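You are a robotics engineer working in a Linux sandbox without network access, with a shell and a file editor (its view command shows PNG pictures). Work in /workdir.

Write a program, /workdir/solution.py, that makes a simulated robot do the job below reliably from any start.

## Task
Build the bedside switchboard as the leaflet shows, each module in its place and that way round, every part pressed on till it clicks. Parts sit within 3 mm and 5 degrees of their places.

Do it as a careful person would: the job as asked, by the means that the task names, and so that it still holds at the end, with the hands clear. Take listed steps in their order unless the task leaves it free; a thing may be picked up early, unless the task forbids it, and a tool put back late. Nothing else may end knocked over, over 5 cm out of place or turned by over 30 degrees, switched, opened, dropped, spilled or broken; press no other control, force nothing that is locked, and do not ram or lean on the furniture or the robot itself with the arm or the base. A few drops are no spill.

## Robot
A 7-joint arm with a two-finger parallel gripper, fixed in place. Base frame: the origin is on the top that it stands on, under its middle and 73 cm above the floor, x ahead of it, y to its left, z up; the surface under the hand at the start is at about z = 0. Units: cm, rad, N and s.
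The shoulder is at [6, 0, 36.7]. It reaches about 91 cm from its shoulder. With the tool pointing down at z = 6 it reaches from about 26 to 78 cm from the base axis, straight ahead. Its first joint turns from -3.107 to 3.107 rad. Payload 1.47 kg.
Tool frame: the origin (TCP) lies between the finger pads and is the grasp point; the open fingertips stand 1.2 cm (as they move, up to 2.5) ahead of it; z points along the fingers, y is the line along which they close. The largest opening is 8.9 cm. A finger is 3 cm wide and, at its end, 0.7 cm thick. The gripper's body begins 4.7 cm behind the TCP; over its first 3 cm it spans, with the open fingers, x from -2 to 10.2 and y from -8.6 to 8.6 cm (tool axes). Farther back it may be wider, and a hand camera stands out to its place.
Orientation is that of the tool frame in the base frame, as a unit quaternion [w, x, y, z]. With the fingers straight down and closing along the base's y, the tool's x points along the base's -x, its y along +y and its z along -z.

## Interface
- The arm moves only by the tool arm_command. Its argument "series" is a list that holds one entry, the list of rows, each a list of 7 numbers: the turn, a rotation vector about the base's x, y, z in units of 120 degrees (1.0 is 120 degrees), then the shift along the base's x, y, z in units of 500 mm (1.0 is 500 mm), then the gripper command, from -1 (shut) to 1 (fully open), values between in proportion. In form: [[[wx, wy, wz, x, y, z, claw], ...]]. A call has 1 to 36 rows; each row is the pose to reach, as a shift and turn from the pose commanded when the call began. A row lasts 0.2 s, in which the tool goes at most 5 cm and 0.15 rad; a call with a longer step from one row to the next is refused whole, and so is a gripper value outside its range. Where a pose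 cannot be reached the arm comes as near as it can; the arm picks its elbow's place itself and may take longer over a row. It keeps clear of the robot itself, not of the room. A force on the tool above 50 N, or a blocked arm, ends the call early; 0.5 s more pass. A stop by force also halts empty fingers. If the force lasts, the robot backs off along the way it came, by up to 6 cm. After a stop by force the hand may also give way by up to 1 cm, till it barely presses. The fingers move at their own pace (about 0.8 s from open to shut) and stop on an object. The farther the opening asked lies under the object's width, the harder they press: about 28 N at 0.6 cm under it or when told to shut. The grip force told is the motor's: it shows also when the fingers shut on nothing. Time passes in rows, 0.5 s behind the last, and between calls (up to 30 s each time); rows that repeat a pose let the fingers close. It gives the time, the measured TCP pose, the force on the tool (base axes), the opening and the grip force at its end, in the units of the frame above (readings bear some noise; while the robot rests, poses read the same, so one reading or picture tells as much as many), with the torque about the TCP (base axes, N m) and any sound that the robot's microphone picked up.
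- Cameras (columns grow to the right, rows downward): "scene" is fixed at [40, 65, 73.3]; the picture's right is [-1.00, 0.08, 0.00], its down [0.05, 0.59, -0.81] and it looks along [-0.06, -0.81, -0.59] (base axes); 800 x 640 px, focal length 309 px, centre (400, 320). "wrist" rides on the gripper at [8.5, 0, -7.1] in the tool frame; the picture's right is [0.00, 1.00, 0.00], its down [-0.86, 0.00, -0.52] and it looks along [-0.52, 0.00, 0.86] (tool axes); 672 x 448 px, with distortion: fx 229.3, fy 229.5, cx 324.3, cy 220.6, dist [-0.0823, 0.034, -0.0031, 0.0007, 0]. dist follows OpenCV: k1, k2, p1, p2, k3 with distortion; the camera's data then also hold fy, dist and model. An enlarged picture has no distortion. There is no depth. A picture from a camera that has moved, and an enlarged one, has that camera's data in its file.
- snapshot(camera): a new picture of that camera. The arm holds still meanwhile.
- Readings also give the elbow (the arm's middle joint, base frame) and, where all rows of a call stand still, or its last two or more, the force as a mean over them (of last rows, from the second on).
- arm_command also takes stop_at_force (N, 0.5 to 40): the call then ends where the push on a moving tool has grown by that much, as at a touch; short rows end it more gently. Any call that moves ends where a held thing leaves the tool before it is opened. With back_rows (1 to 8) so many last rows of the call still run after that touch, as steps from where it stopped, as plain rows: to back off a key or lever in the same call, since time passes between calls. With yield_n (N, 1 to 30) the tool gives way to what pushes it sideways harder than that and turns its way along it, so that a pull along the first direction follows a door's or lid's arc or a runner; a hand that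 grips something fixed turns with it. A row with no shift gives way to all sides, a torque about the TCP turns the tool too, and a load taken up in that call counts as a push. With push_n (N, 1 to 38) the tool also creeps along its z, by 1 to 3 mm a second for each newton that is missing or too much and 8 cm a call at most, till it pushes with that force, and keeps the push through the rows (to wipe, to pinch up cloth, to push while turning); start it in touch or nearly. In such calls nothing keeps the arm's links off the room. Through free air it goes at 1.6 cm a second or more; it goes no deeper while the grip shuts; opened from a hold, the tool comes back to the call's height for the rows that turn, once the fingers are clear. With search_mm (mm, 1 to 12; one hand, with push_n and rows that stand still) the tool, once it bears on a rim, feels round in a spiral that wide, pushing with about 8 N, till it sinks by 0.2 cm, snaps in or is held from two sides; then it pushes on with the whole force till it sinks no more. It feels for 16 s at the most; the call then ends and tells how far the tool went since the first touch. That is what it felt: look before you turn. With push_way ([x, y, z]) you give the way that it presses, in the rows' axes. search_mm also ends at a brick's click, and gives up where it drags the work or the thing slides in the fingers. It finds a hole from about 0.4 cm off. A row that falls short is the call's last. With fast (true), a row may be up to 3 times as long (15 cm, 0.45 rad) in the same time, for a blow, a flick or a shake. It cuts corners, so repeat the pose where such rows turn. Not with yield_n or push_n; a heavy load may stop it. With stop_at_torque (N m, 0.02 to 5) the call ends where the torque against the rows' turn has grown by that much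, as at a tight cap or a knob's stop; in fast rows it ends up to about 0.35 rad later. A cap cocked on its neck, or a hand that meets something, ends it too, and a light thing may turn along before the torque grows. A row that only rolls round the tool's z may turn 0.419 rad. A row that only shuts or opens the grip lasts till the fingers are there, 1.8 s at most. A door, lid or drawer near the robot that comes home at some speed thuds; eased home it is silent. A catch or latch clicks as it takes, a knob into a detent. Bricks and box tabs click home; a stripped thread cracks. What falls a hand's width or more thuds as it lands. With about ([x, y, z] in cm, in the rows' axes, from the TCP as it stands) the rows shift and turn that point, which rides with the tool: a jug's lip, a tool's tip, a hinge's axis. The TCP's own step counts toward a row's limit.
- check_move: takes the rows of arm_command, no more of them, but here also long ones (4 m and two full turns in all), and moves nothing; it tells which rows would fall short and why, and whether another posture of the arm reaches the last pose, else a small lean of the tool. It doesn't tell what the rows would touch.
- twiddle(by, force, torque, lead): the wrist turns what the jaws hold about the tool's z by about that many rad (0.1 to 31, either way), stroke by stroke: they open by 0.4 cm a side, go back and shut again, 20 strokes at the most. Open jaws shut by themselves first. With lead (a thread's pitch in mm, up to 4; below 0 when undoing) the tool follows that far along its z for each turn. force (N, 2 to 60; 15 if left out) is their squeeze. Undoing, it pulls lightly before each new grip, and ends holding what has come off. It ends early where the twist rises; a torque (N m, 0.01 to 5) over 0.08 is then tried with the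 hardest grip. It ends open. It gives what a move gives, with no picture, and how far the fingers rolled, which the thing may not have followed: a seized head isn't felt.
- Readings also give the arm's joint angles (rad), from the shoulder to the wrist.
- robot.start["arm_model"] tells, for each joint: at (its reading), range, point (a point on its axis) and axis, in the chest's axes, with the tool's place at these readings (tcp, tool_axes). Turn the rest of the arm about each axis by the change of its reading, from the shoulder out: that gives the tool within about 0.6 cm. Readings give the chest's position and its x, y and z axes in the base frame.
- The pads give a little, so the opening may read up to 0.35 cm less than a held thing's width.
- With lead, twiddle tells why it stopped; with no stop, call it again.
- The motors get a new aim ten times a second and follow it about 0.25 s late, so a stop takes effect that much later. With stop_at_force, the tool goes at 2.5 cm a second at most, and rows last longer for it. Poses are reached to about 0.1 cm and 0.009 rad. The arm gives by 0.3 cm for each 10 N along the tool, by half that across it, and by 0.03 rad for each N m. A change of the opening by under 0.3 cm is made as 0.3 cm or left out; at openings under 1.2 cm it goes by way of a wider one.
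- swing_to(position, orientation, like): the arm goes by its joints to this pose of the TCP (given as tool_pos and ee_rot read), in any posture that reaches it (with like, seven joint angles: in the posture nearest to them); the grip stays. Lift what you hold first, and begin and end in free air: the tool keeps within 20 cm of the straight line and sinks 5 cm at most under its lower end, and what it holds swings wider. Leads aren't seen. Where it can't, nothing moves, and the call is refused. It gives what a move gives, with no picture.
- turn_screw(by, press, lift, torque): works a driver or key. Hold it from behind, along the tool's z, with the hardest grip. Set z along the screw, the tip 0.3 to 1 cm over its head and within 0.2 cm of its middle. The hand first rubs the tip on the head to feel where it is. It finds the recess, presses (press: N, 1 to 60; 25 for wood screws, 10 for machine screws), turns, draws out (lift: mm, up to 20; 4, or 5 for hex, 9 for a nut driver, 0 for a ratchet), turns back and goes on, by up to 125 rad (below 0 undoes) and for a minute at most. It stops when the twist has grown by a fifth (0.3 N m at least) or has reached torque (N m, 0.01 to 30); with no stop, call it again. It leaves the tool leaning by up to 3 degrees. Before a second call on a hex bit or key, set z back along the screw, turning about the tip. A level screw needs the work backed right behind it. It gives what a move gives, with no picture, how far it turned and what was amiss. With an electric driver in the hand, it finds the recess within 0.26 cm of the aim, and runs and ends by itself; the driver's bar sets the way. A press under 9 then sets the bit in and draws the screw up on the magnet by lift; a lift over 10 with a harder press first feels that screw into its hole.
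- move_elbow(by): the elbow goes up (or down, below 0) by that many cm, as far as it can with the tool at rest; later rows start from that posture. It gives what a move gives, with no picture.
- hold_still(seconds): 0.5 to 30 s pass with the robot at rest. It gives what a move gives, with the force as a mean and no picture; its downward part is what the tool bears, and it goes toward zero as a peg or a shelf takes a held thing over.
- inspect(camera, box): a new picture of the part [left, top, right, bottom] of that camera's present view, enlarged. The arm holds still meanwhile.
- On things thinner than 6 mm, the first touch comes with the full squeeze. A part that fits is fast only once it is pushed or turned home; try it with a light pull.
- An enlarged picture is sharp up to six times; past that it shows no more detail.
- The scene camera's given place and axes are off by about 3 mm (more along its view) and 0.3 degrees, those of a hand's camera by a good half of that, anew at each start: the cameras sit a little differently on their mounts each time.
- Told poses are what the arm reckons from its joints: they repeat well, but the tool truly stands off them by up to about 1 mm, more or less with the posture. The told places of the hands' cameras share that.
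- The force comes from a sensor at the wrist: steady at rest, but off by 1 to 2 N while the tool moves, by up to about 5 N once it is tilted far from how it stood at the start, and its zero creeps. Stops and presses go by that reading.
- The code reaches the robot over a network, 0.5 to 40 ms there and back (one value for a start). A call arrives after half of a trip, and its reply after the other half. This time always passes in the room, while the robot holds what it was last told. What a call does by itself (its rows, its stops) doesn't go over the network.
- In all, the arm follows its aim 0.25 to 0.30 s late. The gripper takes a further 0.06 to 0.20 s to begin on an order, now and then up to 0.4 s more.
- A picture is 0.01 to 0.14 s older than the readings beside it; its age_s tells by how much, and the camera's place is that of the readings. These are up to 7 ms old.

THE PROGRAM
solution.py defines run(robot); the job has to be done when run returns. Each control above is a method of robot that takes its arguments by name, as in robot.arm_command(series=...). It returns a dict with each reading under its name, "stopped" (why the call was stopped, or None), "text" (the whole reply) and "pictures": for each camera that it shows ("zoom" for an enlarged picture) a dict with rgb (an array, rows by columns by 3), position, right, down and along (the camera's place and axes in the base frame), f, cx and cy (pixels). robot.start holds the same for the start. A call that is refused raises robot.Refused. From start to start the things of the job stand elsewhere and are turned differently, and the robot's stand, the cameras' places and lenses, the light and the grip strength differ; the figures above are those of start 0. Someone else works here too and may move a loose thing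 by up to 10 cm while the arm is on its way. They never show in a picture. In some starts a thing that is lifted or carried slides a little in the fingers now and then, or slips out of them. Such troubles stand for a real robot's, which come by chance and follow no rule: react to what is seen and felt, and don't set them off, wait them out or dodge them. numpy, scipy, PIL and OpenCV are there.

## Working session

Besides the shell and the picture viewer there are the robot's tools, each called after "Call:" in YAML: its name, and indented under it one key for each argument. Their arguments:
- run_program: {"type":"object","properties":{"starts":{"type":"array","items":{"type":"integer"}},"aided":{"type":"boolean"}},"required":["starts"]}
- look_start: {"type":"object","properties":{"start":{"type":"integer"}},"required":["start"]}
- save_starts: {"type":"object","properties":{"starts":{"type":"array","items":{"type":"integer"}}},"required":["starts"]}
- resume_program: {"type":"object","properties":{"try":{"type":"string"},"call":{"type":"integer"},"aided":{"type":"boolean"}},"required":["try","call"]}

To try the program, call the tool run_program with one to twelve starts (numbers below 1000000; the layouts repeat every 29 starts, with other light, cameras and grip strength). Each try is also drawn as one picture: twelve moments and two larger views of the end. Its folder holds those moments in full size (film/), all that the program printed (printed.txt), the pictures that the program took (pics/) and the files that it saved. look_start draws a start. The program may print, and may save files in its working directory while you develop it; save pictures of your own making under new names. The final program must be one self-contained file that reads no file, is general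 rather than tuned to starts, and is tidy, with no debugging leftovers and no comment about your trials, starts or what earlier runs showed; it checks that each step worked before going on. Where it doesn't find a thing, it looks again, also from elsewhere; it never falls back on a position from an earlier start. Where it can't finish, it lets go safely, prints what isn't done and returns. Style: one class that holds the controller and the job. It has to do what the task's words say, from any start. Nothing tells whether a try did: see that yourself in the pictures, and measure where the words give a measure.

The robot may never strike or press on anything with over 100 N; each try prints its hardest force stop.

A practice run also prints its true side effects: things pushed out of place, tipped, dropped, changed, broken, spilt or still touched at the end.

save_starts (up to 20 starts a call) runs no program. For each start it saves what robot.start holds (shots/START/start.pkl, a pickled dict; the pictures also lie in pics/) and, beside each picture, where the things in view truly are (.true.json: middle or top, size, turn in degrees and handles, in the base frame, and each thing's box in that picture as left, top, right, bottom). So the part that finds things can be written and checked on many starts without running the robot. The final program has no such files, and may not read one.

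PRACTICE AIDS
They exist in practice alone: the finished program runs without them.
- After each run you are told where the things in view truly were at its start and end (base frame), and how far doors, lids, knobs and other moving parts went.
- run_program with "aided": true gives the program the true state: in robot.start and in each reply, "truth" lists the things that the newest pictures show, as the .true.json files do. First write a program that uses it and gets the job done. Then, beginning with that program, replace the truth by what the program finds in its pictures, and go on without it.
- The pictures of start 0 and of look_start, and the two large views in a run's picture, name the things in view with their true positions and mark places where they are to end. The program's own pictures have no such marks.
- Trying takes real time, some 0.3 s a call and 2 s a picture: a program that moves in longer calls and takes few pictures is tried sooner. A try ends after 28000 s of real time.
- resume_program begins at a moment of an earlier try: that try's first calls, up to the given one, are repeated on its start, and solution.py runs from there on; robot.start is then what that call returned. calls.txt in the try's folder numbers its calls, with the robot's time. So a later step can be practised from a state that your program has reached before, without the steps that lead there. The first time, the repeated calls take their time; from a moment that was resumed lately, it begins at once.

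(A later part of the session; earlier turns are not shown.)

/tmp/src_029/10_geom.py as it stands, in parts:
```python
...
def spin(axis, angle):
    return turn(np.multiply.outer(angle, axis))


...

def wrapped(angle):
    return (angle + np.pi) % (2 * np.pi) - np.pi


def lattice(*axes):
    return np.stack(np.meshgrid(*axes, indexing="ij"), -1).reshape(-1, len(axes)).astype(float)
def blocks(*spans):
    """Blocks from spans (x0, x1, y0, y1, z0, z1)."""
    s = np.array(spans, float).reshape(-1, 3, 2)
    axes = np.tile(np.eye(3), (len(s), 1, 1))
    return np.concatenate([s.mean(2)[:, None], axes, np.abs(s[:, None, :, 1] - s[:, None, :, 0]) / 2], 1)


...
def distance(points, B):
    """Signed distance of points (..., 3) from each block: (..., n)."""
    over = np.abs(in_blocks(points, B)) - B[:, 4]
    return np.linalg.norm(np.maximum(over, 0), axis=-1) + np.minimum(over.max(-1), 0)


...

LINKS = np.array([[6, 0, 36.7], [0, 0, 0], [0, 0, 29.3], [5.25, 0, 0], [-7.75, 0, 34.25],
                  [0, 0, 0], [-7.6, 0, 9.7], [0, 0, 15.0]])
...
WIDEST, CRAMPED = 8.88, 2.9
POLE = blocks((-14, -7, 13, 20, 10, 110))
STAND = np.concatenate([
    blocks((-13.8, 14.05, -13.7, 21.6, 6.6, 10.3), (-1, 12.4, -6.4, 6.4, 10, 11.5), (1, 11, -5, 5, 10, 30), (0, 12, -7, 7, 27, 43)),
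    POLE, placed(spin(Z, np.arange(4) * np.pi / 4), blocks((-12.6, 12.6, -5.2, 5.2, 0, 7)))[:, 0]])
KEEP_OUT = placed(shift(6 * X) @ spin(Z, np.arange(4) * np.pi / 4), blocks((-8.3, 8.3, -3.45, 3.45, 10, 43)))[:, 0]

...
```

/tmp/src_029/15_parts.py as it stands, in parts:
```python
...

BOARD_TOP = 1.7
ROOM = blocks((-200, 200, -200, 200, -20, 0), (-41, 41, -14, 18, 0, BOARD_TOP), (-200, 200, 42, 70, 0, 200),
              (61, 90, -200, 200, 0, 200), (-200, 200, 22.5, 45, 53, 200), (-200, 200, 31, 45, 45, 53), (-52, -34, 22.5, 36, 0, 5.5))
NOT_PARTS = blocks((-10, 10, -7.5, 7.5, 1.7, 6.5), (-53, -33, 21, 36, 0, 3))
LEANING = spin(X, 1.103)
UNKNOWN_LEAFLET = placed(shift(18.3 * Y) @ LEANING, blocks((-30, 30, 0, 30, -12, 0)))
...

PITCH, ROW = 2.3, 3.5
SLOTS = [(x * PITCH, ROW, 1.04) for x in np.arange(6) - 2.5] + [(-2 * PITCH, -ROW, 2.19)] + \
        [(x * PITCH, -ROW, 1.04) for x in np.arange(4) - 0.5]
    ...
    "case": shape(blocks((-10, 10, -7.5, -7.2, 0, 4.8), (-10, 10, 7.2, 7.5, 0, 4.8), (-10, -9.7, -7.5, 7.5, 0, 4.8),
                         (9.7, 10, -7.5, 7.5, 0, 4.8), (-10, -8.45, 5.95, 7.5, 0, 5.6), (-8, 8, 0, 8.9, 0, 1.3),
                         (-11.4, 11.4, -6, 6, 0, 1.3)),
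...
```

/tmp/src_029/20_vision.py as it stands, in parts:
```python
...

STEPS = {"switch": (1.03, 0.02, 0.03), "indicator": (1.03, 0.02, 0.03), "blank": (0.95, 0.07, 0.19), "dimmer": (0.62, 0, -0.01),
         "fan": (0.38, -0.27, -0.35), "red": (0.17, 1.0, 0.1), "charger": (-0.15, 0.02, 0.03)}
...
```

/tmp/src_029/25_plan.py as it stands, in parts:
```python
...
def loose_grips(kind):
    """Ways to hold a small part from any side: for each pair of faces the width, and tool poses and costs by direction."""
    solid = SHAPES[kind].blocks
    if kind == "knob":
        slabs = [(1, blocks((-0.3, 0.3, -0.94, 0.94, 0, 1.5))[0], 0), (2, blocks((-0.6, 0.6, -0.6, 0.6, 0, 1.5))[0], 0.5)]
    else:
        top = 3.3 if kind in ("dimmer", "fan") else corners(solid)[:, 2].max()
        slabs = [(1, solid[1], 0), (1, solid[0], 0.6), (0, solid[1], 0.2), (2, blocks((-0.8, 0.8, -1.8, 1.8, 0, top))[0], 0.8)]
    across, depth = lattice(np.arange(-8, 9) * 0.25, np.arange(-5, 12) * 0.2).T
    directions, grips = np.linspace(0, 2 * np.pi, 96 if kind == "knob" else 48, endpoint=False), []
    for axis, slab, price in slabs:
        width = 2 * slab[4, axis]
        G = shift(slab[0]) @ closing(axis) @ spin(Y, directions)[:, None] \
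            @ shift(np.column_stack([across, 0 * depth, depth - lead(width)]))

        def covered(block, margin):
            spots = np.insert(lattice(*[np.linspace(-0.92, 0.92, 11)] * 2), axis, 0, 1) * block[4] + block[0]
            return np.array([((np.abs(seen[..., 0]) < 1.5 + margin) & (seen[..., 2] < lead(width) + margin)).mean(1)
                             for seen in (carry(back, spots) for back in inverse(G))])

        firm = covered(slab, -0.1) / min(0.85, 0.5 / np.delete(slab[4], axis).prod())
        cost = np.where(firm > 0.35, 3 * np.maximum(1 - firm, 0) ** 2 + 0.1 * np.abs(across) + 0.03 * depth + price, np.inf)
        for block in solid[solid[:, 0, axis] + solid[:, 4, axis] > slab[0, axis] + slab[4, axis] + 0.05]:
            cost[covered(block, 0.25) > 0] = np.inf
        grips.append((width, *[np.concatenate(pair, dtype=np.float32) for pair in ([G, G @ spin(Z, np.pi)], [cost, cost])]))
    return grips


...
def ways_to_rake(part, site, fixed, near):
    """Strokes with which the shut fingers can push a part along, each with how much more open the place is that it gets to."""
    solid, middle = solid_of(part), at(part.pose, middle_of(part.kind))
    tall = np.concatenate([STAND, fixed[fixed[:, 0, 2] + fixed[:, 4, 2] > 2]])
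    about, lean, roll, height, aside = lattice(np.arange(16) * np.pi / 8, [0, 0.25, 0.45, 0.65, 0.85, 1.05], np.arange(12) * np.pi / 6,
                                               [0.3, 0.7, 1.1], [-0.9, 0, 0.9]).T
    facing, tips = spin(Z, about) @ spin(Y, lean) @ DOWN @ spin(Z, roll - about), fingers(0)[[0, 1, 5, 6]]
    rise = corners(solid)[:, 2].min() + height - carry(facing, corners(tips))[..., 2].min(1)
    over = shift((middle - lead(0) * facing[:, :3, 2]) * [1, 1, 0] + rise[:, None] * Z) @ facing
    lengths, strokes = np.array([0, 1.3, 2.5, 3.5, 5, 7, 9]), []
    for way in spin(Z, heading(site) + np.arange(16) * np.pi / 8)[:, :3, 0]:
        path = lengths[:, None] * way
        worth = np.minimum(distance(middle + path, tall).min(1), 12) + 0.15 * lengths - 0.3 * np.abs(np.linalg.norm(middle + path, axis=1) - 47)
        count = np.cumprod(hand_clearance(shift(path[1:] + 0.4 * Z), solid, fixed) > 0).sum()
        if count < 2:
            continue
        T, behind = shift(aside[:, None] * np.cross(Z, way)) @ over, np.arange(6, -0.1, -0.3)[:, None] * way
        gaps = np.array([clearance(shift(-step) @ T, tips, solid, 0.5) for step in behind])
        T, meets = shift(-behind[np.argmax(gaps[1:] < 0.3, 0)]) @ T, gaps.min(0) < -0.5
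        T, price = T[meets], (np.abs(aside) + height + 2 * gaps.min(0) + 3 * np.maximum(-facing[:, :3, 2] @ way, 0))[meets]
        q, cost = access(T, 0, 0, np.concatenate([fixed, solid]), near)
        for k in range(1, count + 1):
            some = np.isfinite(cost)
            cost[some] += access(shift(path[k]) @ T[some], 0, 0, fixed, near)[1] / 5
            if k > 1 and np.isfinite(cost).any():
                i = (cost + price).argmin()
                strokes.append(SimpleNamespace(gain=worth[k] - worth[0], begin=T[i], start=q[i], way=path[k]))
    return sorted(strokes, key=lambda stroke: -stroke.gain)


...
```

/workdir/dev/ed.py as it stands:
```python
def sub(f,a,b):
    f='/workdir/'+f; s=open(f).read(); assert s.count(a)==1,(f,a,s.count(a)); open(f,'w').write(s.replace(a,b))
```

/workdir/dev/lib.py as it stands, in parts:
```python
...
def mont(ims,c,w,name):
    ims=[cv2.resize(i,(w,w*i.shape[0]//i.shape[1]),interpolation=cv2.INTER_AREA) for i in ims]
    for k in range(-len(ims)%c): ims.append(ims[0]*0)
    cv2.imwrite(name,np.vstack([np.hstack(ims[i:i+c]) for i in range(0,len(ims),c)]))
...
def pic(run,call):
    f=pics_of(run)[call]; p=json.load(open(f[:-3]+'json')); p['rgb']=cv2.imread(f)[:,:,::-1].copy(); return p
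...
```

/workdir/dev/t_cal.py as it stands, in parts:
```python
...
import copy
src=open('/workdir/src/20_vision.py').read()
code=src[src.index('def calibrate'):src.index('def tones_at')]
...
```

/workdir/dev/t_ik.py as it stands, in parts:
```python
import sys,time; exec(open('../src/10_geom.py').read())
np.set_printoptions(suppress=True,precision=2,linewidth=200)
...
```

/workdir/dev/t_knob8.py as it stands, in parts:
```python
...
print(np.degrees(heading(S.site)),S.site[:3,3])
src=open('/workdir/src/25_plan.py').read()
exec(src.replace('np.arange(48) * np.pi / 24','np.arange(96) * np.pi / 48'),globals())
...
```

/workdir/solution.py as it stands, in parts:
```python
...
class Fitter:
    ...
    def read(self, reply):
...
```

Call:
run_program:
  starts: [116,117,118,119,120,121,122,123,124,126]

```text
start 116: the program ran to its end; ended at 822 s after 521 calls; force stops 0; side effects: none; picture: runs/030_start116/film.png
truly, at the start (base frame, cm): grid frame middle [53.4, 23.8, 2.4], turned -114.0 degrees; indicator module middle [71.5, 13.4, 2.8], turned -153.0 degrees; white switch module middle [85.3, 19.0, 1.9], turned 37.0 degrees; white switch module middle [50.6, -15.8, 2.8], turned 173.0 degrees; white switch module middle [24.4, -36.3, 2.8], turned -126.0 degrees; white switch module middle [55.2, -8.5, 2.8], turned 49.0 degrees; dimmer module middle [57.3, 7.7, 2.8], turned -149.0 degrees; fan regulator module middle [64.5, 2.4, 2.8], turned 109.0 degrees; three-pin module middle [43.6, -19.3, 3.4], turned 54.0 degrees; red switch module middle [34.1, -40.4, 2.1], turned -51.0 degrees; charger module middle [67.4, 8.6, 2.8], turned -12.0 degrees; blank module middle [62.9, -2.8, 3.4], turned -135.0 degrees; cover plate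 middle [24.0, -19.1, 2.5], turned -135.0 degrees; small knob middle [37.6, 6.2, 2.5], turned -154.0 degrees; small knob middle [30.1, 1.3, 2.5], turned 48.0 degrees; orange sprayer head middle [48.1, -42.4, 62.4], turned -135.0 degrees
truly, at the end (base frame, cm): indicator module middle [51.4, -0.2, 6.9], turned 45.0 degrees; white switch module middle [41.5, -0.1, 6.9], turned 45.0 degrees; white switch module middle [46.5, -5.1, 6.9], turned 45.0 degrees; white switch module middle [48.1, -3.4, 6.9], turned -135.0 degrees; white switch module middle [49.7, -1.8, 6.9], turned 45.0 degrees; dimmer module middle [44.9, -6.7, 7.3], turned -135.0 degrees; fan regulator module middle [43.2, -8.3, 7.3], turned 46.0 degrees; three-pin module middle [45.6, 4.0, 6.8], turned -135.0 degrees; red switch module middle [43.2, 1.5, 6.9], turned -135.0 degrees; charger module middle [39.9, -1.8, 6.8], turned 45.0 degrees; blank module middle [38.3, -3.4, 6.8], turned -135.0 degrees; cover plate middle [44.8, -1.8, 7.5], turned -135.0 degrees; small knob middle [43.2, -8.3, 9.2], turned 114.0 degrees; small knob middle [44.9, -6.7, 9.2], turned -22.0 degrees; surface case middle [44.8, -1.8, 4.5], turned -135.0 degrees; electrics board middle [46.3, -3.2, 1.5], turned -135.0 degrees
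the switch is no longer where it was
the switchboard is built
sim 822 calls 521

start 117: the program ran to its end; ended at 815 s after 508 calls; force stops 0; side effects: none; picture: runs/030_start117/film.png
truly, at the start (base frame, cm): grid frame middle [59.2, 30.2, 2.4], turned -154.0 degrees; indicator module middle [79.5, 11.8, 2.8], turned -160.0 degrees; white switch module middle [79.7, 20.6, 2.8], turned -45.0 degrees; white switch module middle [49.9, -13.3, 2.8], turned 169.0 degrees; white switch module middle [36.3, -40.8, 1.8], turned -28.0 degrees; white switch module middle [63.8, -2.2, 2.8], turned -138.0 degrees; dimmer module middle [58.0, -7.8, 3.9], turned -135.0 degrees; fan regulator module middle [67.0, 7.0, 2.8], turned -112.0 degrees; three-pin module middle [40.2, -21.1, 3.4], turned 27.0 degrees; red switch module middle [24.9, -38.1, 1.1], turned -53.0 degrees; charger module middle [72.7, 10.7, 2.8], turned -1.0 degrees; blank module middle [68.9, -0.3, 2.8], turned -135.0 degrees; cover plate middle [27.6, -15.6, 2.5], turned -135.0 degrees; small knob middle [44.7, 13.8, 2.5], turned 26.0 degrees; small knob middle [31.9, 2.8, 2.5], turned -153.0 degrees; surface case middle [48.4, 1.8, 4.5], turned -135.0 degrees
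truly, at the end (base frame, cm): indicator module middle [54.9, 3.3, 6.9], turned -135.0 degrees; white switch module middle [53.3, 1.7, 6.9], turned -135.0 degrees; white switch module middle [51.6, 0.1, 6.9], turned -135.0 degrees; white switch module middle [45.1, 3.4, 6.9], turned -135.0 degrees; white switch module middle [50.0, -1.6, 6.9], turned -135.0 degrees; dimmer module middle [48.4, -3.2, 7.3], turned -135.0 degrees; fan regulator module middle [46.8, -4.8, 7.3], turned -135.0 degrees; three-pin module middle [49.1, 7.5, 6.8], turned -135.0 degrees; red switch module middle [46.7, 5.0, 6.9], turned -135.0 degrees; charger module middle [43.4, 1.8, 6.8], turned -135.0 degrees; blank module middle [41.8, 0.2, 6.8], turned 45.0 degrees; cover plate middle [48.3, 1.8, 7.5], turned -135.0 degrees; small knob middle [46.8, -4.8, 9.2], turned -58.0 degrees; small knob middle [48.4, -3.2, 9.2], turned 137.0 degrees; surface case middle [48.3, 1.8, 4.5], turned -135.0 degrees; electrics board middle [49.9, 0.3, 1.5], turned -135.0 degrees
the switch is no longer where it was
the switchboard is built
sim 816 calls 508

start 118: the program ran to its end; ended at 885 s after 533 calls; force stops 0; side effects: none; picture: runs/030_start118/film.png
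truly, at the start (base frame, cm): grid frame middle [30.3, 51.6, 2.4], turned -8.0 degrees; indicator module middle [46.6, 59.5, 1.8], turned 120.0 degrees; white switch module middle [49.9, 45.1, 2.8], turned -84.0 degrees; white switch module middle [45.6, 8.6, 2.8], turned 6.0 degrees; white switch module middle [45.2, -12.0, 2.8], turned -156.0 degrees; white switch module middle [45.1, 24.0, 2.8], turned 86.0 degrees; dimmer module middle [33.2, 33.4, 2.8], turned -122.0 degrees; fan regulator module middle [47.7, 32.9, 2.8], turned 141.0 degrees; three-pin module middle [46.6, -3.8, 3.4], turned -76.0 degrees; red switch module middle [51.8, -23.3, 2.5], turned 4.0 degrees; charger module middle [46.5, 39.5, 3.4], turned -90.0 degrees; blank module middle [46.5, 27.5, 3.4], turned -90.0 degrees; cover plate middle [30.5, -11.5, 2.5], turned -90.0 degrees; small knob middle [22.3, 24.2, 2.5], turned -73.0 degrees; small knob middle [17.6, 5.1, 0.8], turned 72.0 degrees; surface case middle [33.0, 15.5, 4.5], turned -90.0 degrees
truly, at the end (base frame, cm): indicator module middle [36.4, 21.2, 6.9], turned -90.0 degrees; white switch module middle [36.5, 14.3, 6.9], turned -90.0 degrees; white switch module middle [36.5, 18.9, 6.9], turned -90.0 degrees; white switch module middle [36.4, 16.6, 6.9], turned -90.0 degrees; white switch module middle [29.4, 14.3, 6.9], turned 90.0 degrees; dimmer module middle [36.4, 12.0, 7.3], turned -89.0 degrees; fan regulator module middle [36.4, 9.7, 7.3], turned 91.0 degrees; three-pin module middle [29.4, 20.0, 6.8], turned -90.0 degrees; red switch module middle [29.4, 16.6, 6.9], turned 90.0 degrees; charger module middle [29.5, 12.0, 6.8], turned -90.0 degrees; blank module middle [29.4, 9.7, 6.8], turned -90.0 degrees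; cover plate middle [32.9, 15.4, 7.5], turned -90.0 degrees; small knob middle [36.4, 9.7, 9.2], turned -157.0 degrees; small knob middle [36.4, 12.0, 9.2], turned 98.0 degrees; surface case middle [32.9, 15.4, 4.5], turned -90.0 degrees; electrics board middle [35.0, 15.5, 1.5], turned -90.0 degrees
the indicator won't come to hand
the switchboard is built
sim 885 calls 533

start 119: the program ran to its end; ended at 799 s after 494 calls; force stops 0; side effects: none; picture: runs/030_start119/film.png
truly, at the start (base frame, cm): grid frame middle [22.9, 33.7, 2.4], turned -170.0 degrees; indicator module middle [45.7, 47.8, 2.1], turned 86.0 degrees; white switch module middle [37.3, 49.2, 1.8], turned 66.0 degrees; white switch module middle [43.0, -10.5, 2.8], turned -62.0 degrees; white switch module middle [42.9, -20.6, 2.8], turned -37.0 degrees; white switch module middle [45.2, 12.8, 2.8], turned -56.0 degrees; dimmer module middle [46.5, 5.5, 3.9], turned -90.0 degrees; fan regulator module middle [33.3, 18.9, 2.8], turned 77.0 degrees; three-pin module middle [48.4, 0.5, 3.4], turned 90.0 degrees; red switch module middle [43.2, -31.2, 2.8], turned -64.0 degrees; charger module middle [49.0, 35.1, 2.8], turned 93.0 degrees; blank module middle [40.6, 26.1, 2.8], turned 43.0 degrees; cover plate middle [30.5, -21.5, 2.5], turned -90.0 degrees; small knob middle [17.1, -1.7, 0.9], turned -88.0 degrees; small knob middle [19.9, 12.7, 2.5], turned 78.0 degrees; switchboard leaflet middle [62.0, 5.5, 13.3], turned -90.0 degrees
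truly, at the end (base frame, cm): grid frame middle [32.9, 5.5, 6.6], turned -90.0 degrees; indicator module middle [36.4, 11.3, 6.9], turned -90.0 degrees; white switch module middle [36.5, 9.0, 6.9], turned 90.0 degrees; white switch module middle [36.5, 4.4, 6.9], turned -90.0 degrees; white switch module middle [29.5, 4.4, 6.9], turned 90.0 degrees; white switch module middle [36.5, 6.7, 6.9], turned -90.0 degrees; dimmer module middle [36.4, 2.1, 7.3], turned -90.0 degrees; fan regulator module middle [36.5, -0.2, 7.3], turned 90.0 degrees; three-pin module middle [29.4, 10.1, 6.8], turned -90.0 degrees; red switch module middle [29.5, 6.7, 6.9], turned 90.0 degrees; charger module middle [29.5, 2.1, 6.8], turned 90.0 degrees; blank module middle [29.5, -0.2, 6.8], turned 89.0 degrees; cover plate middle [32.9, 5.5, 7.5], turned -90.0 degrees; small knob middle [36.5, -0.2, 9.2], turned -105.0 degrees; small knob middle [36.4, 2.1, 9.2], turned 137.0 degrees; surface case middle [32.9, 5.5, 4.5], turned -90.0 degrees
the switchboard is built
sim 798 calls 493

start 120: the program ran to its end; ended at 802 s after 503 calls; force stops 0; side effects: none; picture: runs/030_start120/film.png
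truly, at the start (base frame, cm): grid frame middle [52.0, 27.9, 2.4], turned -52.0 degrees; indicator module middle [73.0, 23.9, 1.9], turned 38.0 degrees; white switch module middle [67.6, 12.1, 2.8], turned 69.0 degrees; white switch module middle [37.0, -20.9, 2.8], turned 108.0 degrees; white switch module middle [7.6, -33.8, 1.8], turned -124.0 degrees; white switch module middle [51.6, -7.1, 3.5], turned -135.0 degrees; dimmer module middle [41.7, -15.6, 2.8], turned -155.0 degrees; fan regulator module middle [60.8, 3.6, 2.8], turned -46.0 degrees; three-pin module middle [32.2, -26.5, 3.4], turned -135.0 degrees; red switch module middle [19.8, -33.4, 2.8], turned 9.0 degrees; charger module middle [68.1, 5.3, 2.8], turned 49.0 degrees; blank module middle [49.6, 5.4, 2.8], turned -161.0 degrees; cover plate middle [17.0, -19.1, 2.5], turned -135.0 degrees; small knob middle [39.2, 17.0, 2.5], turned 64.0 degrees; small knob middle [29.1, 7.3, 2.5], turned 144.0 degrees; surface case middle [37.8, -1.8, 4.5], turned -135.0 degrees
truly, at the end (base frame, cm): grid frame middle [37.7, -1.8, 6.6], turned -135.0 degrees; indicator module middle [44.3, -0.2, 6.9], turned 45.0 degrees; white switch module middle [39.4, -5.1, 6.9], turned 45.0 degrees; white switch module middle [41.0, -3.5, 6.9], turned 45.0 degrees; white switch module middle [34.5, -0.1, 6.9], turned 45.0 degrees; white switch module middle [42.7, -1.8, 6.9], turned -134.0 degrees; dimmer module middle [37.8, -6.7, 7.3], turned -135.0 degrees; fan regulator module middle [36.1, -8.3, 7.3], turned -135.0 degrees; three-pin module middle [38.5, 4.0, 6.8], turned -135.0 degrees; red switch module middle [36.1, 1.5, 6.9], turned 45.0 degrees; charger module middle [32.8, -1.8, 6.8], turned 45.0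 degrees; blank module middle [31.2, -3.4, 6.8], turned -135.0 degrees; cover plate middle [37.7, -1.8, 7.5], turned -135.0 degrees; small knob middle [37.8, -6.7, 9.2], turned 27.0 degrees; small knob middle [36.1, -8.3, 9.2], turned 76.0 degrees; surface case middle [37.7, -1.8, 4.5], turned -135.0 degrees
the dimmer is no longer where it was
the switchboard is built
sim 802 calls 502

start 121: the program ran to its end; ended at 860 s after 537 calls; force stops 0; side effects: none; picture: runs/030_start121/film.png
truly, at the start (base frame, cm): grid frame middle [63.3, -26.5, 2.4], turned 90.0 degrees; indicator module middle [59.8, -49.5, 2.8], turned -158.0 degrees; white switch module middle [75.2, -40.7, 2.8], turned -58.0 degrees; white switch module middle [23.5, -46.5, 3.5], turned 180.0 degrees; white switch module middle [-8.4, -50.4, 1.1], turned 89.0 degrees; white switch module middle [19.4, -43.7, 2.8], turned 1.0 degrees; dimmer module middle [51.7, -29.3, 2.8], turned 74.0 degrees; fan regulator module middle [53.3, -41.3, 2.8], turned -144.0 degrees; three-pin module middle [14.0, -46.5, 3.4], turned 180.0 degrees; red switch module middle [6.0, -47.0, 2.8], turned -81.0 degrees; charger module middle [48.4, -21.6, 2.8], turned 5.0 degrees; blank module middle [33.8, -46.5, 2.8], turned 58.0 degrees; cover plate middle [8.5, -30.5, 2.5], turned -180.0 degrees; small knob middle [32.8, -12.4, 0.9], turned -13.0 degrees; small knob middle [33.7, -23.1, 2.5], turned 174.0 degrees; surface case middle [35.5, -33.0, 4.5], turned 180.0 degrees
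truly, at the end (base frame, cm): indicator module middle [41.3, -36.5, 6.9], turned 0.0 degrees; white switch module middle [36.7, -36.5, 6.9], turned 180.0 degrees; white switch module middle [39.0, -36.5, 6.9], turned 180.0 degrees; white switch module middle [34.4, -29.5, 6.9], turned 180.0 degrees; white switch module middle [34.3, -36.5, 6.9], turned 0.0 degrees; dimmer module middle [32.0, -36.5, 7.3], turned -1.0 degrees; fan regulator module middle [29.7, -36.5, 7.3], turned 0.0 degrees; three-pin module middle [40.1, -29.5, 6.8], turned -180.0 degrees; red switch module middle [36.7, -29.5, 6.9], turned 0.0 degrees; charger module middle [32.1, -29.5, 6.8], turned 0.0 degrees; blank module middle [29.8, -29.5, 6.8], turned 0.0 degrees; cover plate middle [35.5, -32.9, 7.5], turned -180.0 degrees; small knob middle [29.7, -36.5, 9.2], turned -64.0 degrees; small knob middle [32.0, -36.5, 9.2], turned 74.0 degrees; surface case middle [35.5, -32.9, 4.5], turned 180.0 degrees; electrics board middle [35.5, -35.0, 1.5], turned 180.0 degrees
the indicator slipped out of the fingers
the fingers met something by the knob
the switchboard is built
sim 860 calls 536

start 122: the program ran to its end; ended at 921 s after 562 calls; force stops 0; side effects: none; picture: runs/030_start122/film.png
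truly, at the start (base frame, cm): grid frame middle [60.8, 25.7, 2.4], turned -28.0 degrees; indicator module middle [52.3, 15.5, 2.8], turned 32.0 degrees; white switch module middle [78.3, 4.0, 2.1], turned -40.0 degrees; white switch module middle [42.5, -19.1, 2.8], turned 169.0 degrees; white switch module middle [35.9, -38.4, 2.1], turned -45.0 degrees; white switch module middle [58.8, -8.4, 2.8], turned -28.0 degrees; dimmer module middle [49.5, -14.3, 2.8], turned 41.0 degrees; fan regulator module middle [65.2, 6.0, 2.8], turned -61.0 degrees; three-pin module middle [39.2, -26.5, 3.4], turned -135.0 degrees; red switch module middle [24.1, -42.7, 1.1], turned -80.0 degrees; charger module middle [82.9, 17.4, 2.8], turned 45.0 degrees; blank module middle [65.0, -3.6, 2.8], turned -81.0 degrees; cover plate middle [24.0, -19.1, 2.5], turned -135.0 degrees; small knob middle [46.2, 21.1, 0.8], turned 50.0 degrees; small knob middle [29.8, 0.8, 2.5], turned 142.0 degrees; surface case middle [44.9, -1.8, 4.5], turned -135.0 degrees
truly, at the end (base frame, cm): grid frame middle [44.8, -1.8, 6.6], turned -135.0 degrees; indicator module middle [51.4, -0.2, 6.9], turned 45.0 degrees; white switch module middle [41.5, -0.1, 6.9], turned 45.0 degrees; white switch module middle [49.7, -1.8, 6.9], turned -135.0 degrees; white switch module middle [48.1, -3.5, 6.9], turned -135.0 degrees; white switch module middle [46.5, -5.1, 6.9], turned -135.0 degrees; dimmer module middle [44.8, -6.7, 7.3], turned 45.0 degrees; fan regulator module middle [43.2, -8.3, 7.3], turned -135.0 degrees; three-pin module middle [45.6, 3.9, 6.8], turned -135.0 degrees; red switch module middle [43.2, 1.5, 6.9], turned -135.0 degrees; charger module middle [39.9, -1.8, 6.8], turned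 45.0 degrees; blank module middle [38.3, -3.4, 6.8], turned -135.0 degrees; cover plate middle [44.8, -1.8, 7.5], turned -135.0 degrees; small knob middle [43.2, -8.3, 9.2], turned -28.0 degrees; small knob middle [44.8, -6.7, 9.2], turned -172.0 degrees; surface case middle [44.8, -1.8, 4.5], turned -135.0 degrees
the switchboard is built
sim 921 calls 560

start 123: the program ran to its end; ended at 938 s after 554 calls; force stops 0; side effects: none; picture: runs/030_start123/film.png
truly, at the start (base frame, cm): grid frame middle [26.1, 20.3, 2.4], turned 152.0 degrees; indicator module middle [43.2, 18.1, 2.8], turned -34.0 degrees; white switch module middle [49.8, 28.7, 2.0], turned 90.0 degrees; white switch module middle [46.6, -29.2, 2.8], turned -22.0 degrees; white switch module middle [39.1, -57.1, 2.1], turned -84.0 degrees; white switch module middle [48.5, 6.7, 2.8], turned 61.0 degrees; dimmer module middle [45.5, -20.5, 2.8], turned 52.0 degrees; fan regulator module middle [41.5, 1.5, 2.8], turned -7.0 degrees; three-pin module middle [46.5, -36.0, 3.4], turned -90.0 degrees; red switch module middle [49.0, -61.5, 1.1], turned 98.0 degrees; charger module middle [17.0, 4.1, 2.0], turned 173.0 degrees; blank module middle [45.8, -10.2, 2.8], turned 103.0 degrees; cover plate middle [30.5, -41.5, 2.5], turned -90.0 degrees; small knob middle [21.4, -6.4, 2.5], turned -167.0 degrees; small knob middle [19.9, -23.9, 2.5], turned -51.0 degrees; surface case middle [33.0, -14.5, 4.5], turned -90.0 degrees
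truly, at the end (base frame, cm): indicator module middle [36.4, -8.7, 6.9], turned -90.0 degrees; white switch module middle [36.4, -11.0, 6.9], turned -89.0 degrees; white switch module middle [36.5, -13.3, 6.9], turned 90.0 degrees; white switch module middle [36.5, -15.6, 6.9], turned -89.0 degrees; white switch module middle [29.5, -15.6, 6.9], turned 90.0 degrees; dimmer module middle [36.5, -17.9, 7.3], turned 90.0 degrees; fan regulator module middle [36.5, -20.2, 7.3], turned 90.0 degrees; three-pin module middle [29.4, -9.9, 6.8], turned -90.0 degrees; red switch module middle [29.5, -13.3, 6.9], turned 90.0 degrees; charger module middle [29.5, -17.9, 6.8], turned -90.0 degrees; blank module middle [29.5, -20.2, 6.8], turned 91.0 degrees; cover plate middle [32.9, -14.5, 7.5], turned -90.0 degrees; small knob middle [36.5, -17.9, 9.2], turned 159.0 degrees; small knob middle [36.5, -20.2, 9.2], turned -14.0 degrees; surface case middle [32.9, -14.5, 4.5], turned -90.0 degrees; electrics board middle [35.0, -14.5, 1.5], turned -90.0 degrees
the switch slipped out of the fingers
the fan is no longer where it was
the switchboard is built
sim 938 calls 554

start 124: the program ran to its end; ended at 746 s after 469 calls; force stops 0; side effects: none; picture: runs/030_start124/film.png
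truly, at the start (base frame, cm): grid frame middle [18.4, 31.4, 2.4], turned 135.0 degrees; indicator module middle [22.8, 42.8, 2.8], turned 77.0 degrees; white switch module middle [27.0, 46.8, 1.9], turned 45.0 degrees; white switch module middle [58.7, 7.1, 3.5], turned -45.0 degrees; white switch module middle [80.5, -15.6, 1.1], turned -63.0 degrees; white switch module middle [44.8, 19.6, 2.8], turned -107.0 degrees; dimmer module middle [37.2, 28.7, 2.8], turned 70.0 degrees; fan regulator module middle [53.1, 10.8, 2.8], turned -87.0 degrees; three-pin module middle [62.6, -1.3, 3.4], turned -134.0 degrees; red switch module middle [72.2, -11.3, 2.8], turned 101.0 degrees; charger module middle [33.2, 32.5, 3.4], turned -45.0 degrees; blank module middle [41.7, 24.0, 3.4], turned -45.0 degrees; cover plate middle [58.0, -14.8, 2.5], turned -45.0 degrees; small knob middle [24.9, 7.1, 2.5], turned -37.0 degrees; small knob middle [33.4, -4.4, 2.5], turned 99.0 degrees; surface case middle [40.7, 6.0, 4.5], turned -45.0 degrees
truly, at the end (base frame, cm): indicator module middle [39.0, 12.5, 6.9], turned 135.0 degrees; white switch module middle [43.9, 7.7, 6.9], turned 135.0 degrees; white switch module middle [40.6, 10.9, 6.9], turned -45.0 degrees; white switch module middle [42.3, 9.3, 6.9], turned -45.0 degrees; white switch module middle [38.9, 2.7, 6.9], turned -45.0 degrees; dimmer module middle [45.5, 6.0, 7.3], turned 135.0 degrees; fan regulator module middle [47.1, 4.4, 7.3], turned -45.0 degrees; three-pin module middle [34.9, 6.8, 6.8], turned -45.0 degrees; red switch module middle [37.3, 4.4, 6.9], turned 135.0 degrees; charger module middle [40.6, 1.1, 6.8], turned -45.0 degrees; blank module middle [42.2, -0.5, 6.8], turned -45.0 degrees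; cover plate middle [40.6, 6.0, 7.5], turned -45.0 degrees; small knob middle [45.5, 6.0, 9.2], turned -93.0 degrees; small knob middle [47.1, 4.4, 9.2], turned 165.0 degrees; surface case middle [40.6, 6.0, 4.5], turned -45.0 degrees; electrics board middle [42.1, 7.4, 1.5], turned -45.0 degrees
the switchboard is built
sim 746 calls 468

start 126: the program ran to its end; ended at 858 s after 536 calls; force stops 0; side effects: none; picture: runs/030_start126/film.png
truly, at the start (base frame, cm): grid frame middle [64.3, 29.7, 2.4], turned -100.0 degrees; indicator module middle [79.7, 20.3, 2.8], turned 124.0 degrees; white switch module middle [81.5, 13.0, 2.8], turned -78.0 degrees; white switch module middle [48.5, -20.2, 2.8], turned 27.0 degrees; white switch module middle [34.4, -25.8, 2.8], turned 82.0 degrees; white switch module middle [58.9, 13.8, 2.8], turned 36.0 degrees; dimmer module middle [54.5, -12.7, 2.8], turned -150.0 degrees; fan regulator module middle [69.0, 2.6, 2.8], turned 51.0 degrees; three-pin module middle [42.8, -23.0, 3.4], turned -135.0 degrees; red switch module middle [29.7, -40.8, 1.7], turned -156.0 degrees; charger module middle [83.8, 26.3, 2.2], turned 50.0 degrees; blank module middle [63.5, 7.2, 2.8], turned 52.0 degrees; cover plate middle [27.6, -15.6, 2.5], turned -135.0 degrees; small knob middle [47.4, 16.5, 2.5], turned -175.0 degrees; small knob middle [34.2, 5.9, 2.5], turned -47.0 degrees; surface case middle [48.4, 1.8, 4.5], turned -135.0 degrees
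truly, at the end (base frame, cm): indicator module middle [55.0, 3.3, 6.9], turned -136.0 degrees; white switch module middle [51.7, 0.1, 6.9], turned 45.0 degrees; white switch module middle [53.4, 1.7, 6.9], turned 45.0 degrees; white switch module middle [50.1, -1.5, 6.9], turned 44.0 degrees; white switch module middle [45.2, 3.5, 6.9], turned 45.0 degrees; dimmer module middle [48.4, -3.1, 7.3], turned -135.0 degrees; fan regulator module middle [46.8, -4.7, 7.3], turned 45.0 degrees; three-pin module middle [49.2, 7.5, 6.8], turned -135.0 degrees; red switch module middle [46.8, 5.1, 6.9], turned 45.0 degrees; charger module middle [43.5, 1.8, 6.8], turned 45.0 degrees; blank module middle [41.9, 0.2, 6.8], turned 44.0 degrees; cover plate middle [48.4, 1.8, 7.5], turned -135.0 degrees; small knob middle [46.8, -4.7, 9.2], turned 114.0 degrees; small knob middle [48.4, -3.1, 9.2], turned -107.0 degrees; surface case middle [48.4, 1.8, 4.5], turned -135.0 degrees; electrics board middle [49.9, 0.4, 1.5], turned -135.0 degrees
the red is no longer where it was
the switchboard is built
sim 858 calls 536
```

```bash
cd /workdir/runs; for r in 030*; do echo "$r clicks $(grep -c 'HEARD.*\(snap\|click\)' $r/log.txt) refused $(grep -c REFUSED $r/log.txt) $(grep -o "HEARD[^S]*" $r/log.txt | sort | uniq -c | tr -s ' ' | tr '\n' ';')"; grep "STOP" $r/log.txt | grep -v "changed by as much\|left the tool\|it sank" | cut -c1-250; done; echo; n=$(grep -n "won't come to hand" 030_start118/log.txt | head -1 | cut -d: -f1); sed -n "1,${n}p" 030_start118/log.txt | sed -n '/== step 1 /,$p' | grep "confirm\|let_go\|stock\|!!" | cut -c1-150; echo; grep -B10 -A12 "met something" 030_start121/log.txt | cut -c1-190
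```

```text
030_start116 clicks 15 refused 0  15 HEARD snap ;
030_start117 clicks 15 refused 0  15 HEARD snap ;
030_start118 clicks 15 refused 0  15 HEARD snap ;
030_start119 clicks 15 refused 1  15 HEARD snap ;
030_start120 clicks 15 refused 1  15 HEARD snap ;
030_start121 clicks 15 refused 1  15 HEARD snap ;
030_start122 clicks 15 refused 2  15 HEARD snap ;
030_start123 clicks 15 refused 0  15 HEARD snap ;
030_start124 clicks 15 refused 1  15 HEARD snap ;
030_start126 clicks 15 refused 0  15 HEARD snap ;

   confirm indicator [ 6.79 12.76  2.77] up 0.04 m 0.78 moved [ 0.05  0.09 -0.  ] True 
93 165.8 let_go<put<rearrange  [-30.04  -8.66   4.65] w 5.67 F [0.  0.  0.1]   
   confirm indicator [-30.09  -7.59   2.77] up 0.04 m 0.90 moved [ 0.04  0.09 -0.  ] True 
   confirm indicator [27.58 12.15  2.77] up 0.04 m 0.76 moved [ 0.03 -0.05 -0.  ] True 
107 188.3 let_go<put<rearrange  [27.37 13.57  4.87] w 5.67 F [ 0.4  0.  -0.3]   
   confirm indicator [28.59 12.88  2.77] up 0.04 m 0.90 moved [-0.01 -0.01 -0.  ] True 
   confirm indicator [-44.06  13.65   1.95] up -1.00 m 0.59 moved [-0.02  0.07 -0.  ] True 
   confirm indicator [28.58 12.9   2.77] up 0.04 m 0.90 moved [0.02 0.01 0.  ] True 
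   confirm indicator [-30.11  -7.56   2.77] up 0.04 m 0.91 moved [ 0.04  0.02 -0.  ] True 
129 223.6 let_go<put<rearrange  [-30.1   -3.93   5.37] w 5.67 F [ 1.2  0.3 -0.3]   
   confirm indicator [-30.15  -6.04   3.35] up 1.00 m 0.84 moved [-0.04  0.09 -0.  ] True 
   confirm indicator [28.56 12.8   2.77] up 0.04 m 0.88 moved [-0.09  0.02 -0.  ] True 
!!  the indicator won't come to hand

456 742.3 <genexpr><travel<view_from_above  [ 0.04 -0.   20.98] w 8.88 F [ 1.1  0.9 -0.9] dq 0.18  
457 photo view_from_above<check_work [210, 49, 438, 270]
   seat [-0.   -0.01 -0.  ] -6.2796 
458 743.7 grip<pick<do_step  [ 0.04 -0.   20.98] w 3.28 F [ 1.   0.7 -1.1]   
459 746.0 <genexpr><travel<pick  [ 1.78 -9.95 15.63] w 3.28 F [ 0.8  0.4 -0.9]   
460 747.0 <genexpr><travel<pick  [ 1.77 -9.87  9.69] w 3.28 F [ 0.9  0.4 -0.6]   
461 photo pick<do_step [264, 157, 384, 282]
   confirm knob [ 1.78 -9.91  2.45] up 1.00 m 0.75 moved [0. 0. 0.] True 
462 749.7 approach<pick<do_step {'stop_at_force': 6} [ 1.81 -9.93  5.35] w 3.25 F [-0.4  0.4  0.6]   STOP stopped in row 3: the force on the tool changed by as much as was asked; the command
463 751.1 withdraw<pick<do_step  [ 1.88 -9.91 10.41] w 3.28 F [ 1.2  1.  -1.2]   
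!!  the fingers met something by the knob
464 752.4 withdraw<recover  [ 1.9  -9.95 15.55] w 3.28 F [ 1.1  0.5 -0.9]   
== step 13 knob call 464 cpu 59
465 753.8 grip<view_from_above<search_work  [ 1.89 -9.95 15.53] w 8.88 F [ 0.7  0.6 -1. ]   
466 756.1 <genexpr><travel<view_from_above  [ 0.   -0.   21.03] w 8.88 F [ 0.8  0.9 -1. ] dq 0.15  
467 photo view_from_above<search_work [210, 49, 437, 270]
   on work []
468 757.3 <genexpr><travel<look  [ -2.25 -11.    20.84] w 8.88 F [ 0.7  0.5 -0.3]   
469 photo views_of<search [171, 0, 479, 307]
470 759.0 <genexpr><travel<look  [-8.21 -5.33 17.83] w 8.88 F [ 0.9  0.4 -0.5]   
471 photo views_of<search [100, 0, 410, 307]
472 761.1 <genexpr><travel<look  [  0.91 -25.88  15.87] w 8.88 F [ 0.7  0.8 -0.2]   
473 photo views_of<search [116, 0, 429, 278]
```

```bash
cd /workdir/dev; rm -f /tmp/*.jpg; sed -n '/^473 /,/== step 14/p' ../runs/030_start121/log.txt | cut -c1-170 | head -40; python3 - <<'EOF'
from lib import *
mont([(255*(pic('030_start121',c)['rgb'][:,:,::-1]/255)**.7).astype(np.uint8) for c in (461,469,471,473)],2,600,'/tmp/a.jpg')
EOF
```

```text
473 photo views_of<search [116, 0, 429, 278]
474 763.5 <genexpr><travel<look  [ 9.34 -7.01 19.52] w 8.88 F [ 1.   0.8 -1.2]   
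475 photo views_of<search [114, 0, 432, 273]
   confirm knob [  2.65 -20.61   0.9 ] up -0.00 m 0.78 moved [-0.   -0.02 -0.  ] True 
   stock knob [ 1.77 -9.94  2.45] up 1.00 m 0.78
   missing []
   on work []
476 767.3 grip<pick<rearrange  [ 9.34 -7.01 19.51] w 3.32 F [ 0.8  0.8 -1.2]   
477 771.4 <genexpr><travel<pick  [  1.73 -13.17  15.09] w 3.32 F [ 0.8  0.4 -0.8] dq 0.12  
478 772.5 <genexpr><travel<pick  [  1.72 -13.17   9.1 ] w 3.32 F [ 0.9  0.5 -0.6]   
479 photo pick<rearrange [278, 144, 379, 254]
   confirm knob [ 1.76 -9.97  2.45] up 1.00 m 0.68 moved [0.01 0.03 0.  ] True 
480 775.1 approach<pick<rearrange {'stop_at_force': 6} [  1.84 -10.39   4.93] w 3.32 F [ 0.8  0.5 -0.4]   
481 776.8 pick<rearrange<<genexpr>  [  1.89 -10.49   4.93] w 1.88 F [ 1.   0.8 -0.7]   
482 778.2 withdraw<pick<rearrange  [  1.83 -13.21   9.87] w 1.88 F [ 1.1  0.5 -1.1]   
483 779.5 <genexpr><travel<put  [  1.79 -13.29  15.88] w 1.88 F [ 1.   0.3 -1. ]   
484 781.5 <genexpr><travel<put  [ 9.85  4.14 16.84] w 1.88 F [ 1.1  0.4 -0.2]   
485 782.8 <genexpr><travel<put  [21.2   9.53  9.04] w 1.88 F [ 0.6  0.4 -0.6]   
486 786.3 put<rearrange<<genexpr> {'stop_at_force': 3} [23.44  8.14  4.89] w 1.88 F [ 1.   0.5 -0.1]   STOP stopped in row 11: the force on the tool changed by as much as
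487 788.3 let_go<put<rearrange  [23.51  8.28  4.9 ] w 3.08 F [ 0.8  0.4 -0.5]   
488 789.6 withdraw<put<rearrange  [21.09  9.56  9.21] w 3.08 F [ 0.9  0.6 -0.7]   
489 791.0 grip<pick<do_step  [21.07  9.61  9.22] w 3.35 F [ 0.9  0.6 -0.8]   
490 792.5 <genexpr><travel<pick  [23.95  8.03  9.68] w 3.35 F [ 1.   0.3 -1.1]   
491 photo pick<do_step [276, 171, 370, 271]
   confirm knob [23.88  7.78  2.45] up 1.00 m 0.58 moved [0.06 0.22 0.  ] True 
492 795.1 approach<pick<do_step {'stop_at_force': 6} [23.87  7.76  4.66] w 3.35 F [ 0.7  0.4 -0.5]   
493 796.3 pick<do_step  [23.87  7.76  4.65] w 1.84 F [ 0.8  0.8 -0.5]   
494 797.6 withdraw<pick<do_step  [23.89  7.73  9.14] w 1.84 F [ 0.6  0.4 -0.8]   
495 798.9 <genexpr><travel<hover  [13.5   6.97 17.58] w 1.84 F [ 0.9  0.8 -0.9]   
496 800.4 <genexpr><travel<hover  [ 3.41  3.42 14.25] w 1.84 F [ 1.   0.8 -0.7]   
497 photo check_hold<set_in [286, 224, 363, 310]
   hold knob [-0.   -0.03 -0.01] [0. 0. 0.] 
498 802.8 set_in<do_step {'stop_at_force': 4} [ 3.41  3.48 11.72] w 1.84 F [ 1.   0.2 -0.6]   
499 804.8 push<press<set_in {'push_n': 25, 'yield_n': 2} [ 3.37  3.49 11.24] w 1.84 F [-1.5  2.3 23.2]  HEARD snap 
500 806.1 push<press<set_in {'push_n': 2, 'yield_n': 2} [ 3.42  3.45 11.26] w 1.84 F [ 1.9 -1.5  5. ]   
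501 807.5 let_go<do_step  [ 3.43  3.44 11.26] w 2.64 F [ 1.   0.7 -0.8]   
502 808.5 do_step  [ 3.65  3.2  13.9 ] w 2.64 F [ 0.9  0.4 -1. ]   
== step 14 knob call 502 cpu 63
```

View /tmp/a.jpg

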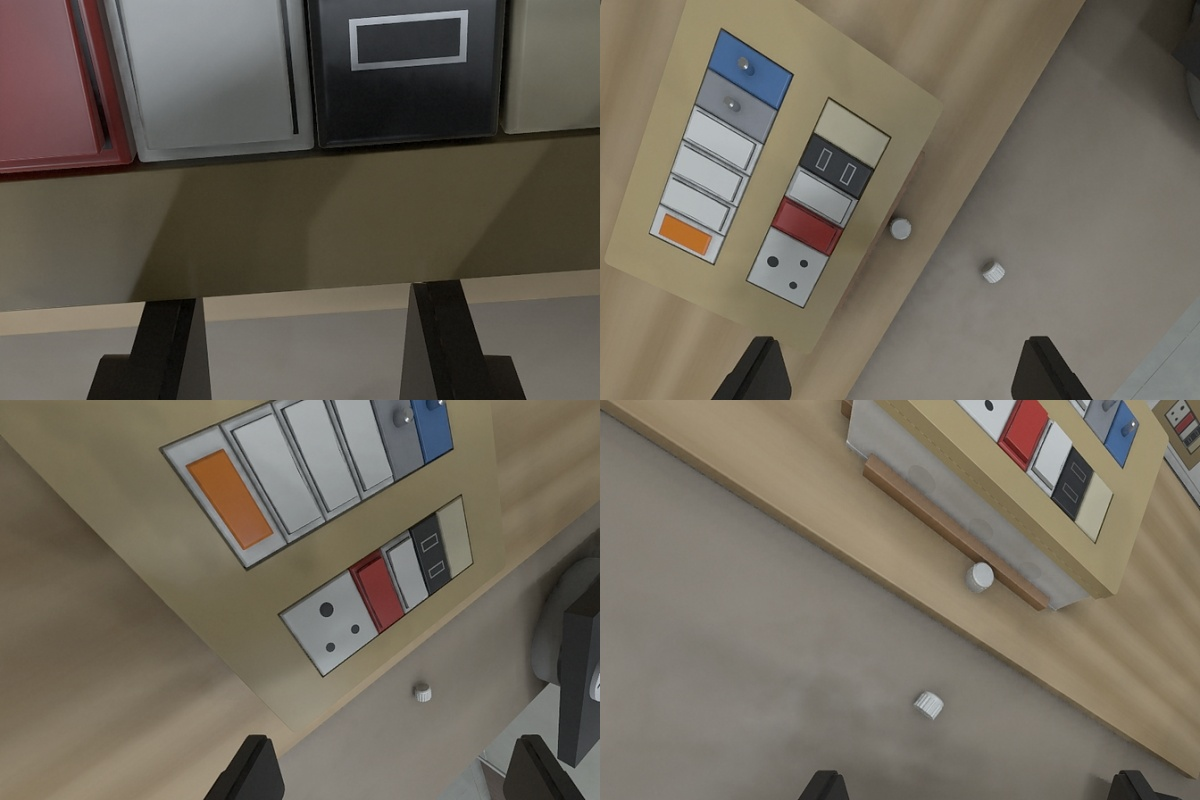

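```bash
cd /workdir/dev; python3 - <<'EOF'
from ed import sub
sub('src/15_parts.py','(-8, 8, 0, 8.9, 0, 1.3)','(-8, 8, -8.9, 8.9, 0, 1.3)')
EOF
(python3 t_mock.py 0 3 4 5 7 8 | grep -v "^('" > /tmp/m1.txt & python3 t_mock.py 9 10 12 13 16 19 | grep -v "^('" > /tmp/m2.txt; wait); cat /tmp/m1.txt /tmp/m2.txt | cut -c1-120
cd ..; dev/build.sh; python3 - <<'EOF'
import ast,re,collections
s=open('/workdir/solution.py').read(); t=ast.parse(s)
used=collections.Counter(re.findall(r'[A-Za-z_]\w*',s))
names=[n.name for n in ast.walk(t) if isinstance(n,(ast.FunctionDef,ast.ClassDef))]
names+=[x.id for n in t.body if isinstance(n,ast.Assign) for tg in n.targets for x in ast.walk(tg) if isinstance(x,ast.Name)]
names+=[(a.asname or a.name) for n in t.body if isinstance(n,(ast.Import,ast.ImportFrom)) for a in n.names]
print('unused',[n for n in names if used[n]<2]); print('classes',[n.name for n in t.body if isinstance(n,ast.ClassDef)],'longest line',max(map(len,s.split('\n'))))
EOF
grep -n "open(\|pickle\|truth\|import os\|import sys\|sleep\|print(" solution.py | cut -c1-150; grep -n "#" solution.py | cut -c1-110
```

```text
the switchboard is built
0 calls 389 sim 560 cpu 28
   awk pick switch [2.32] [-0.36  0.68  0.    2.89  0.2  -1.16  0.12] [ 38.94 -17.63   8.65]
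the switchboard is built
3 calls 372 sim 537 cpu 33
the switchboard is built
4 calls 354 sim 519 cpu 25
the switchboard is built
5 calls 384 sim 545 cpu 28
the switchboard is built
7 calls 400 sim 583 cpu 34
the switchboard is built
8 calls 344 sim 496 cpu 23
  raked
the switchboard is built
9 calls 356 sim 507 cpu 53
the switchboard is built
10 calls 398 sim 567 cpu 28
the switchboard is built
12 calls 427 sim 602 cpu 38
the switchboard is built
13 calls 388 sim 563 cpu 30
the switchboard is built
16 calls 403 sim 574 cpu 32
   unreachable glide withdraw [33.64 45.47  6.41] [ 0.7   1.63  0.02  0.44  0.72  2.05 -2.43]
the switchboard is built
19 calls 390 sim 562 cpu 29
1917 solution.py
unused ['wrapped', '__init__']
classes ['Fitter'] longest line 144
1838:        print(f"the {part.kind} is down in its place, but was not heard to click")
1910:                print(trouble)
1913:        print("not done: " + ", ".join(kind for kind, _ in self.steps) if self.steps else "the switchboard is built")
17:# ---------------------------------------------------------------------------------- geometry
165:# ---------------------------------------------------------------------------------- the robot
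355:# ---------------------------------------------------------------------------------- the things
462:# ---------------------------------------------------------------------------------- seeing
999:# ---------------------------------------------------------------------------------- planning
1225:# ---------------------------------------------------------------------------------- the job
1257:    # ---- moving
1385:    # ---- looking
1618:    # ---- handling
1743:    # ---- building
```

```bash
cd /workdir/dev; python3 - <<'EOF'
from ed import sub
sub('src/10_geom.py','''def wrapped(angle):
    return (angle + np.pi) % (2 * np.pi) - np.pi


''','')
sub('src/10_geom.py','''LINKS = np.array(''','''# The arm's links, the joint ranges that are used, and the hand's camera in the tool frame.
LINKS = np.array(''')
sub('src/10_geom.py','''POLE = blocks(''','''
# The robot's own stand, and the zone that it keeps clear round its column.
POLE = blocks(''')
sub('src/10_geom.py','''    blocks((-13.8, 14.05, -13.7, 21.6, 6.6, 10.3), (-1, 12.4, -6.4, 6.4, 10, 11.5), (1, 11, -5, 5, 10, 30), (0, 12, -7, 7, 27, 43)),
''','''    blocks((-13.8, 14.05, -13.7, 21.6, 6.6, 10.3), (-1, 12.4, -6.4, 6.4, 10, 11.5),
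           (1, 11, -5, 5, 10, 30), (0, 12, -7, 7, 27, 43)),
''')
sub('src/15_parts.py','''BOARD_TOP = 1.7
''','''# The site is the frame on the table under the case's middle, with the case's red post at -x, +y.
# The table, the board and what the arm has to keep off are given in it.
BOARD_TOP = 1.7
''')
sub('src/15_parts.py','''              (61, 90, -200, 200, 0, 200), (-200, 200, 22.5, 45, 53, 200), (-200, 200, 31, 45, 45, 53), (-52, -34, 22.5, 36, 0, 5.5))
''','''              (61, 90, -200, 200, 0, 200), (-200, 200, 22.5, 45, 53, 200), (-200, 200, 31, 45, 45, 53),
              (-52, -34, 22.5, 36, 0, 5.5))
''')
sub('src/15_parts.py','''PITCH, ROW = 2.3, 3.5
''','''# The grid's slots (x, y, half width), and the modules that the leaflet puts in them.
PITCH, ROW = 2.3, 3.5
''')
sub('src/20_vision.py','''STEPS = {"switch"''','''# How the cap of each kind of narrow module differs in its tones from the body.
STEPS = {"switch"''')
sub('src/25_plan.py','''        grips.append((width, *[np.concatenate(pair, dtype=np.float32) for pair in ([G, G @ spin(Z, np.pi)], [cost, cost])]))
''','''        both_ways = np.concatenate([G, G @ spin(Z, np.pi)], dtype=np.float32)
        grips.append((width, both_ways, np.concatenate([cost, cost], dtype=np.float32)))
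''')
sub('src/25_plan.py','''        worth = np.minimum(distance(middle + path, tall).min(1), 12) + 0.15 * lengths - 0.3 * np.abs(np.linalg.norm(middle + path, axis=1) - 47)
''','''        worth = np.minimum(distance(middle + path, tall).min(1), 12) + 0.15 * lengths \\
            - 0.3 * np.abs(np.linalg.norm(middle + path, axis=1) - 47)
''')
EOF
python3 t_mock.py 9 5 | grep -v "^('"; cd ..; dev/build.sh; md5sum solution.py; tail -32 solution.py; cp solution.py /workdir/dev/final_a.py
```

```text
  raked
the switchboard is built
9 calls 356 sim 507 cpu 51
the switchboard is built
5 calls 384 sim 545 cpu 28
1924 solution.py
1125f69478743659d6a830ee8bb37694  solution.py
            self.recover()
        with suppress(RuntimeError):
            if self.held:
                self.glide(shift(-self.pose[2, 3] * Z) @ self.pose, steps=[1.5], stop_at_force=4)
                self.let_go(1.2)
                self.withdraw()
            self.glide(shift(max(0, 22 - self.pose[2, 3]) * Z) @ self.pose, stop_at_force=8)

    def work(self):
        """Goes through the leaflet, and gives up only where a step keeps failing or it all takes too long."""
        failures = 0
        for _ in range(100):
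            if not self.steps or failures > 11 or self.reply["time"] > PATIENCE:
                break
            try:
                if failures:
                    self.recover()
                if self.site is None:
                    self.find_site()
                if not self.surveys:
                    self.survey()
                self.do_step()
                failures = 0
            except (RuntimeError, ValueError, IndexError, self.robot.Refused) as trouble:
                print(trouble)
                failures += 1
        self.finish()
        print("not done: " + ", ".join(kind for kind, _ in self.steps) if self.steps else "the switchboard is built")


def run(robot):
    Fitter(robot).work()
```

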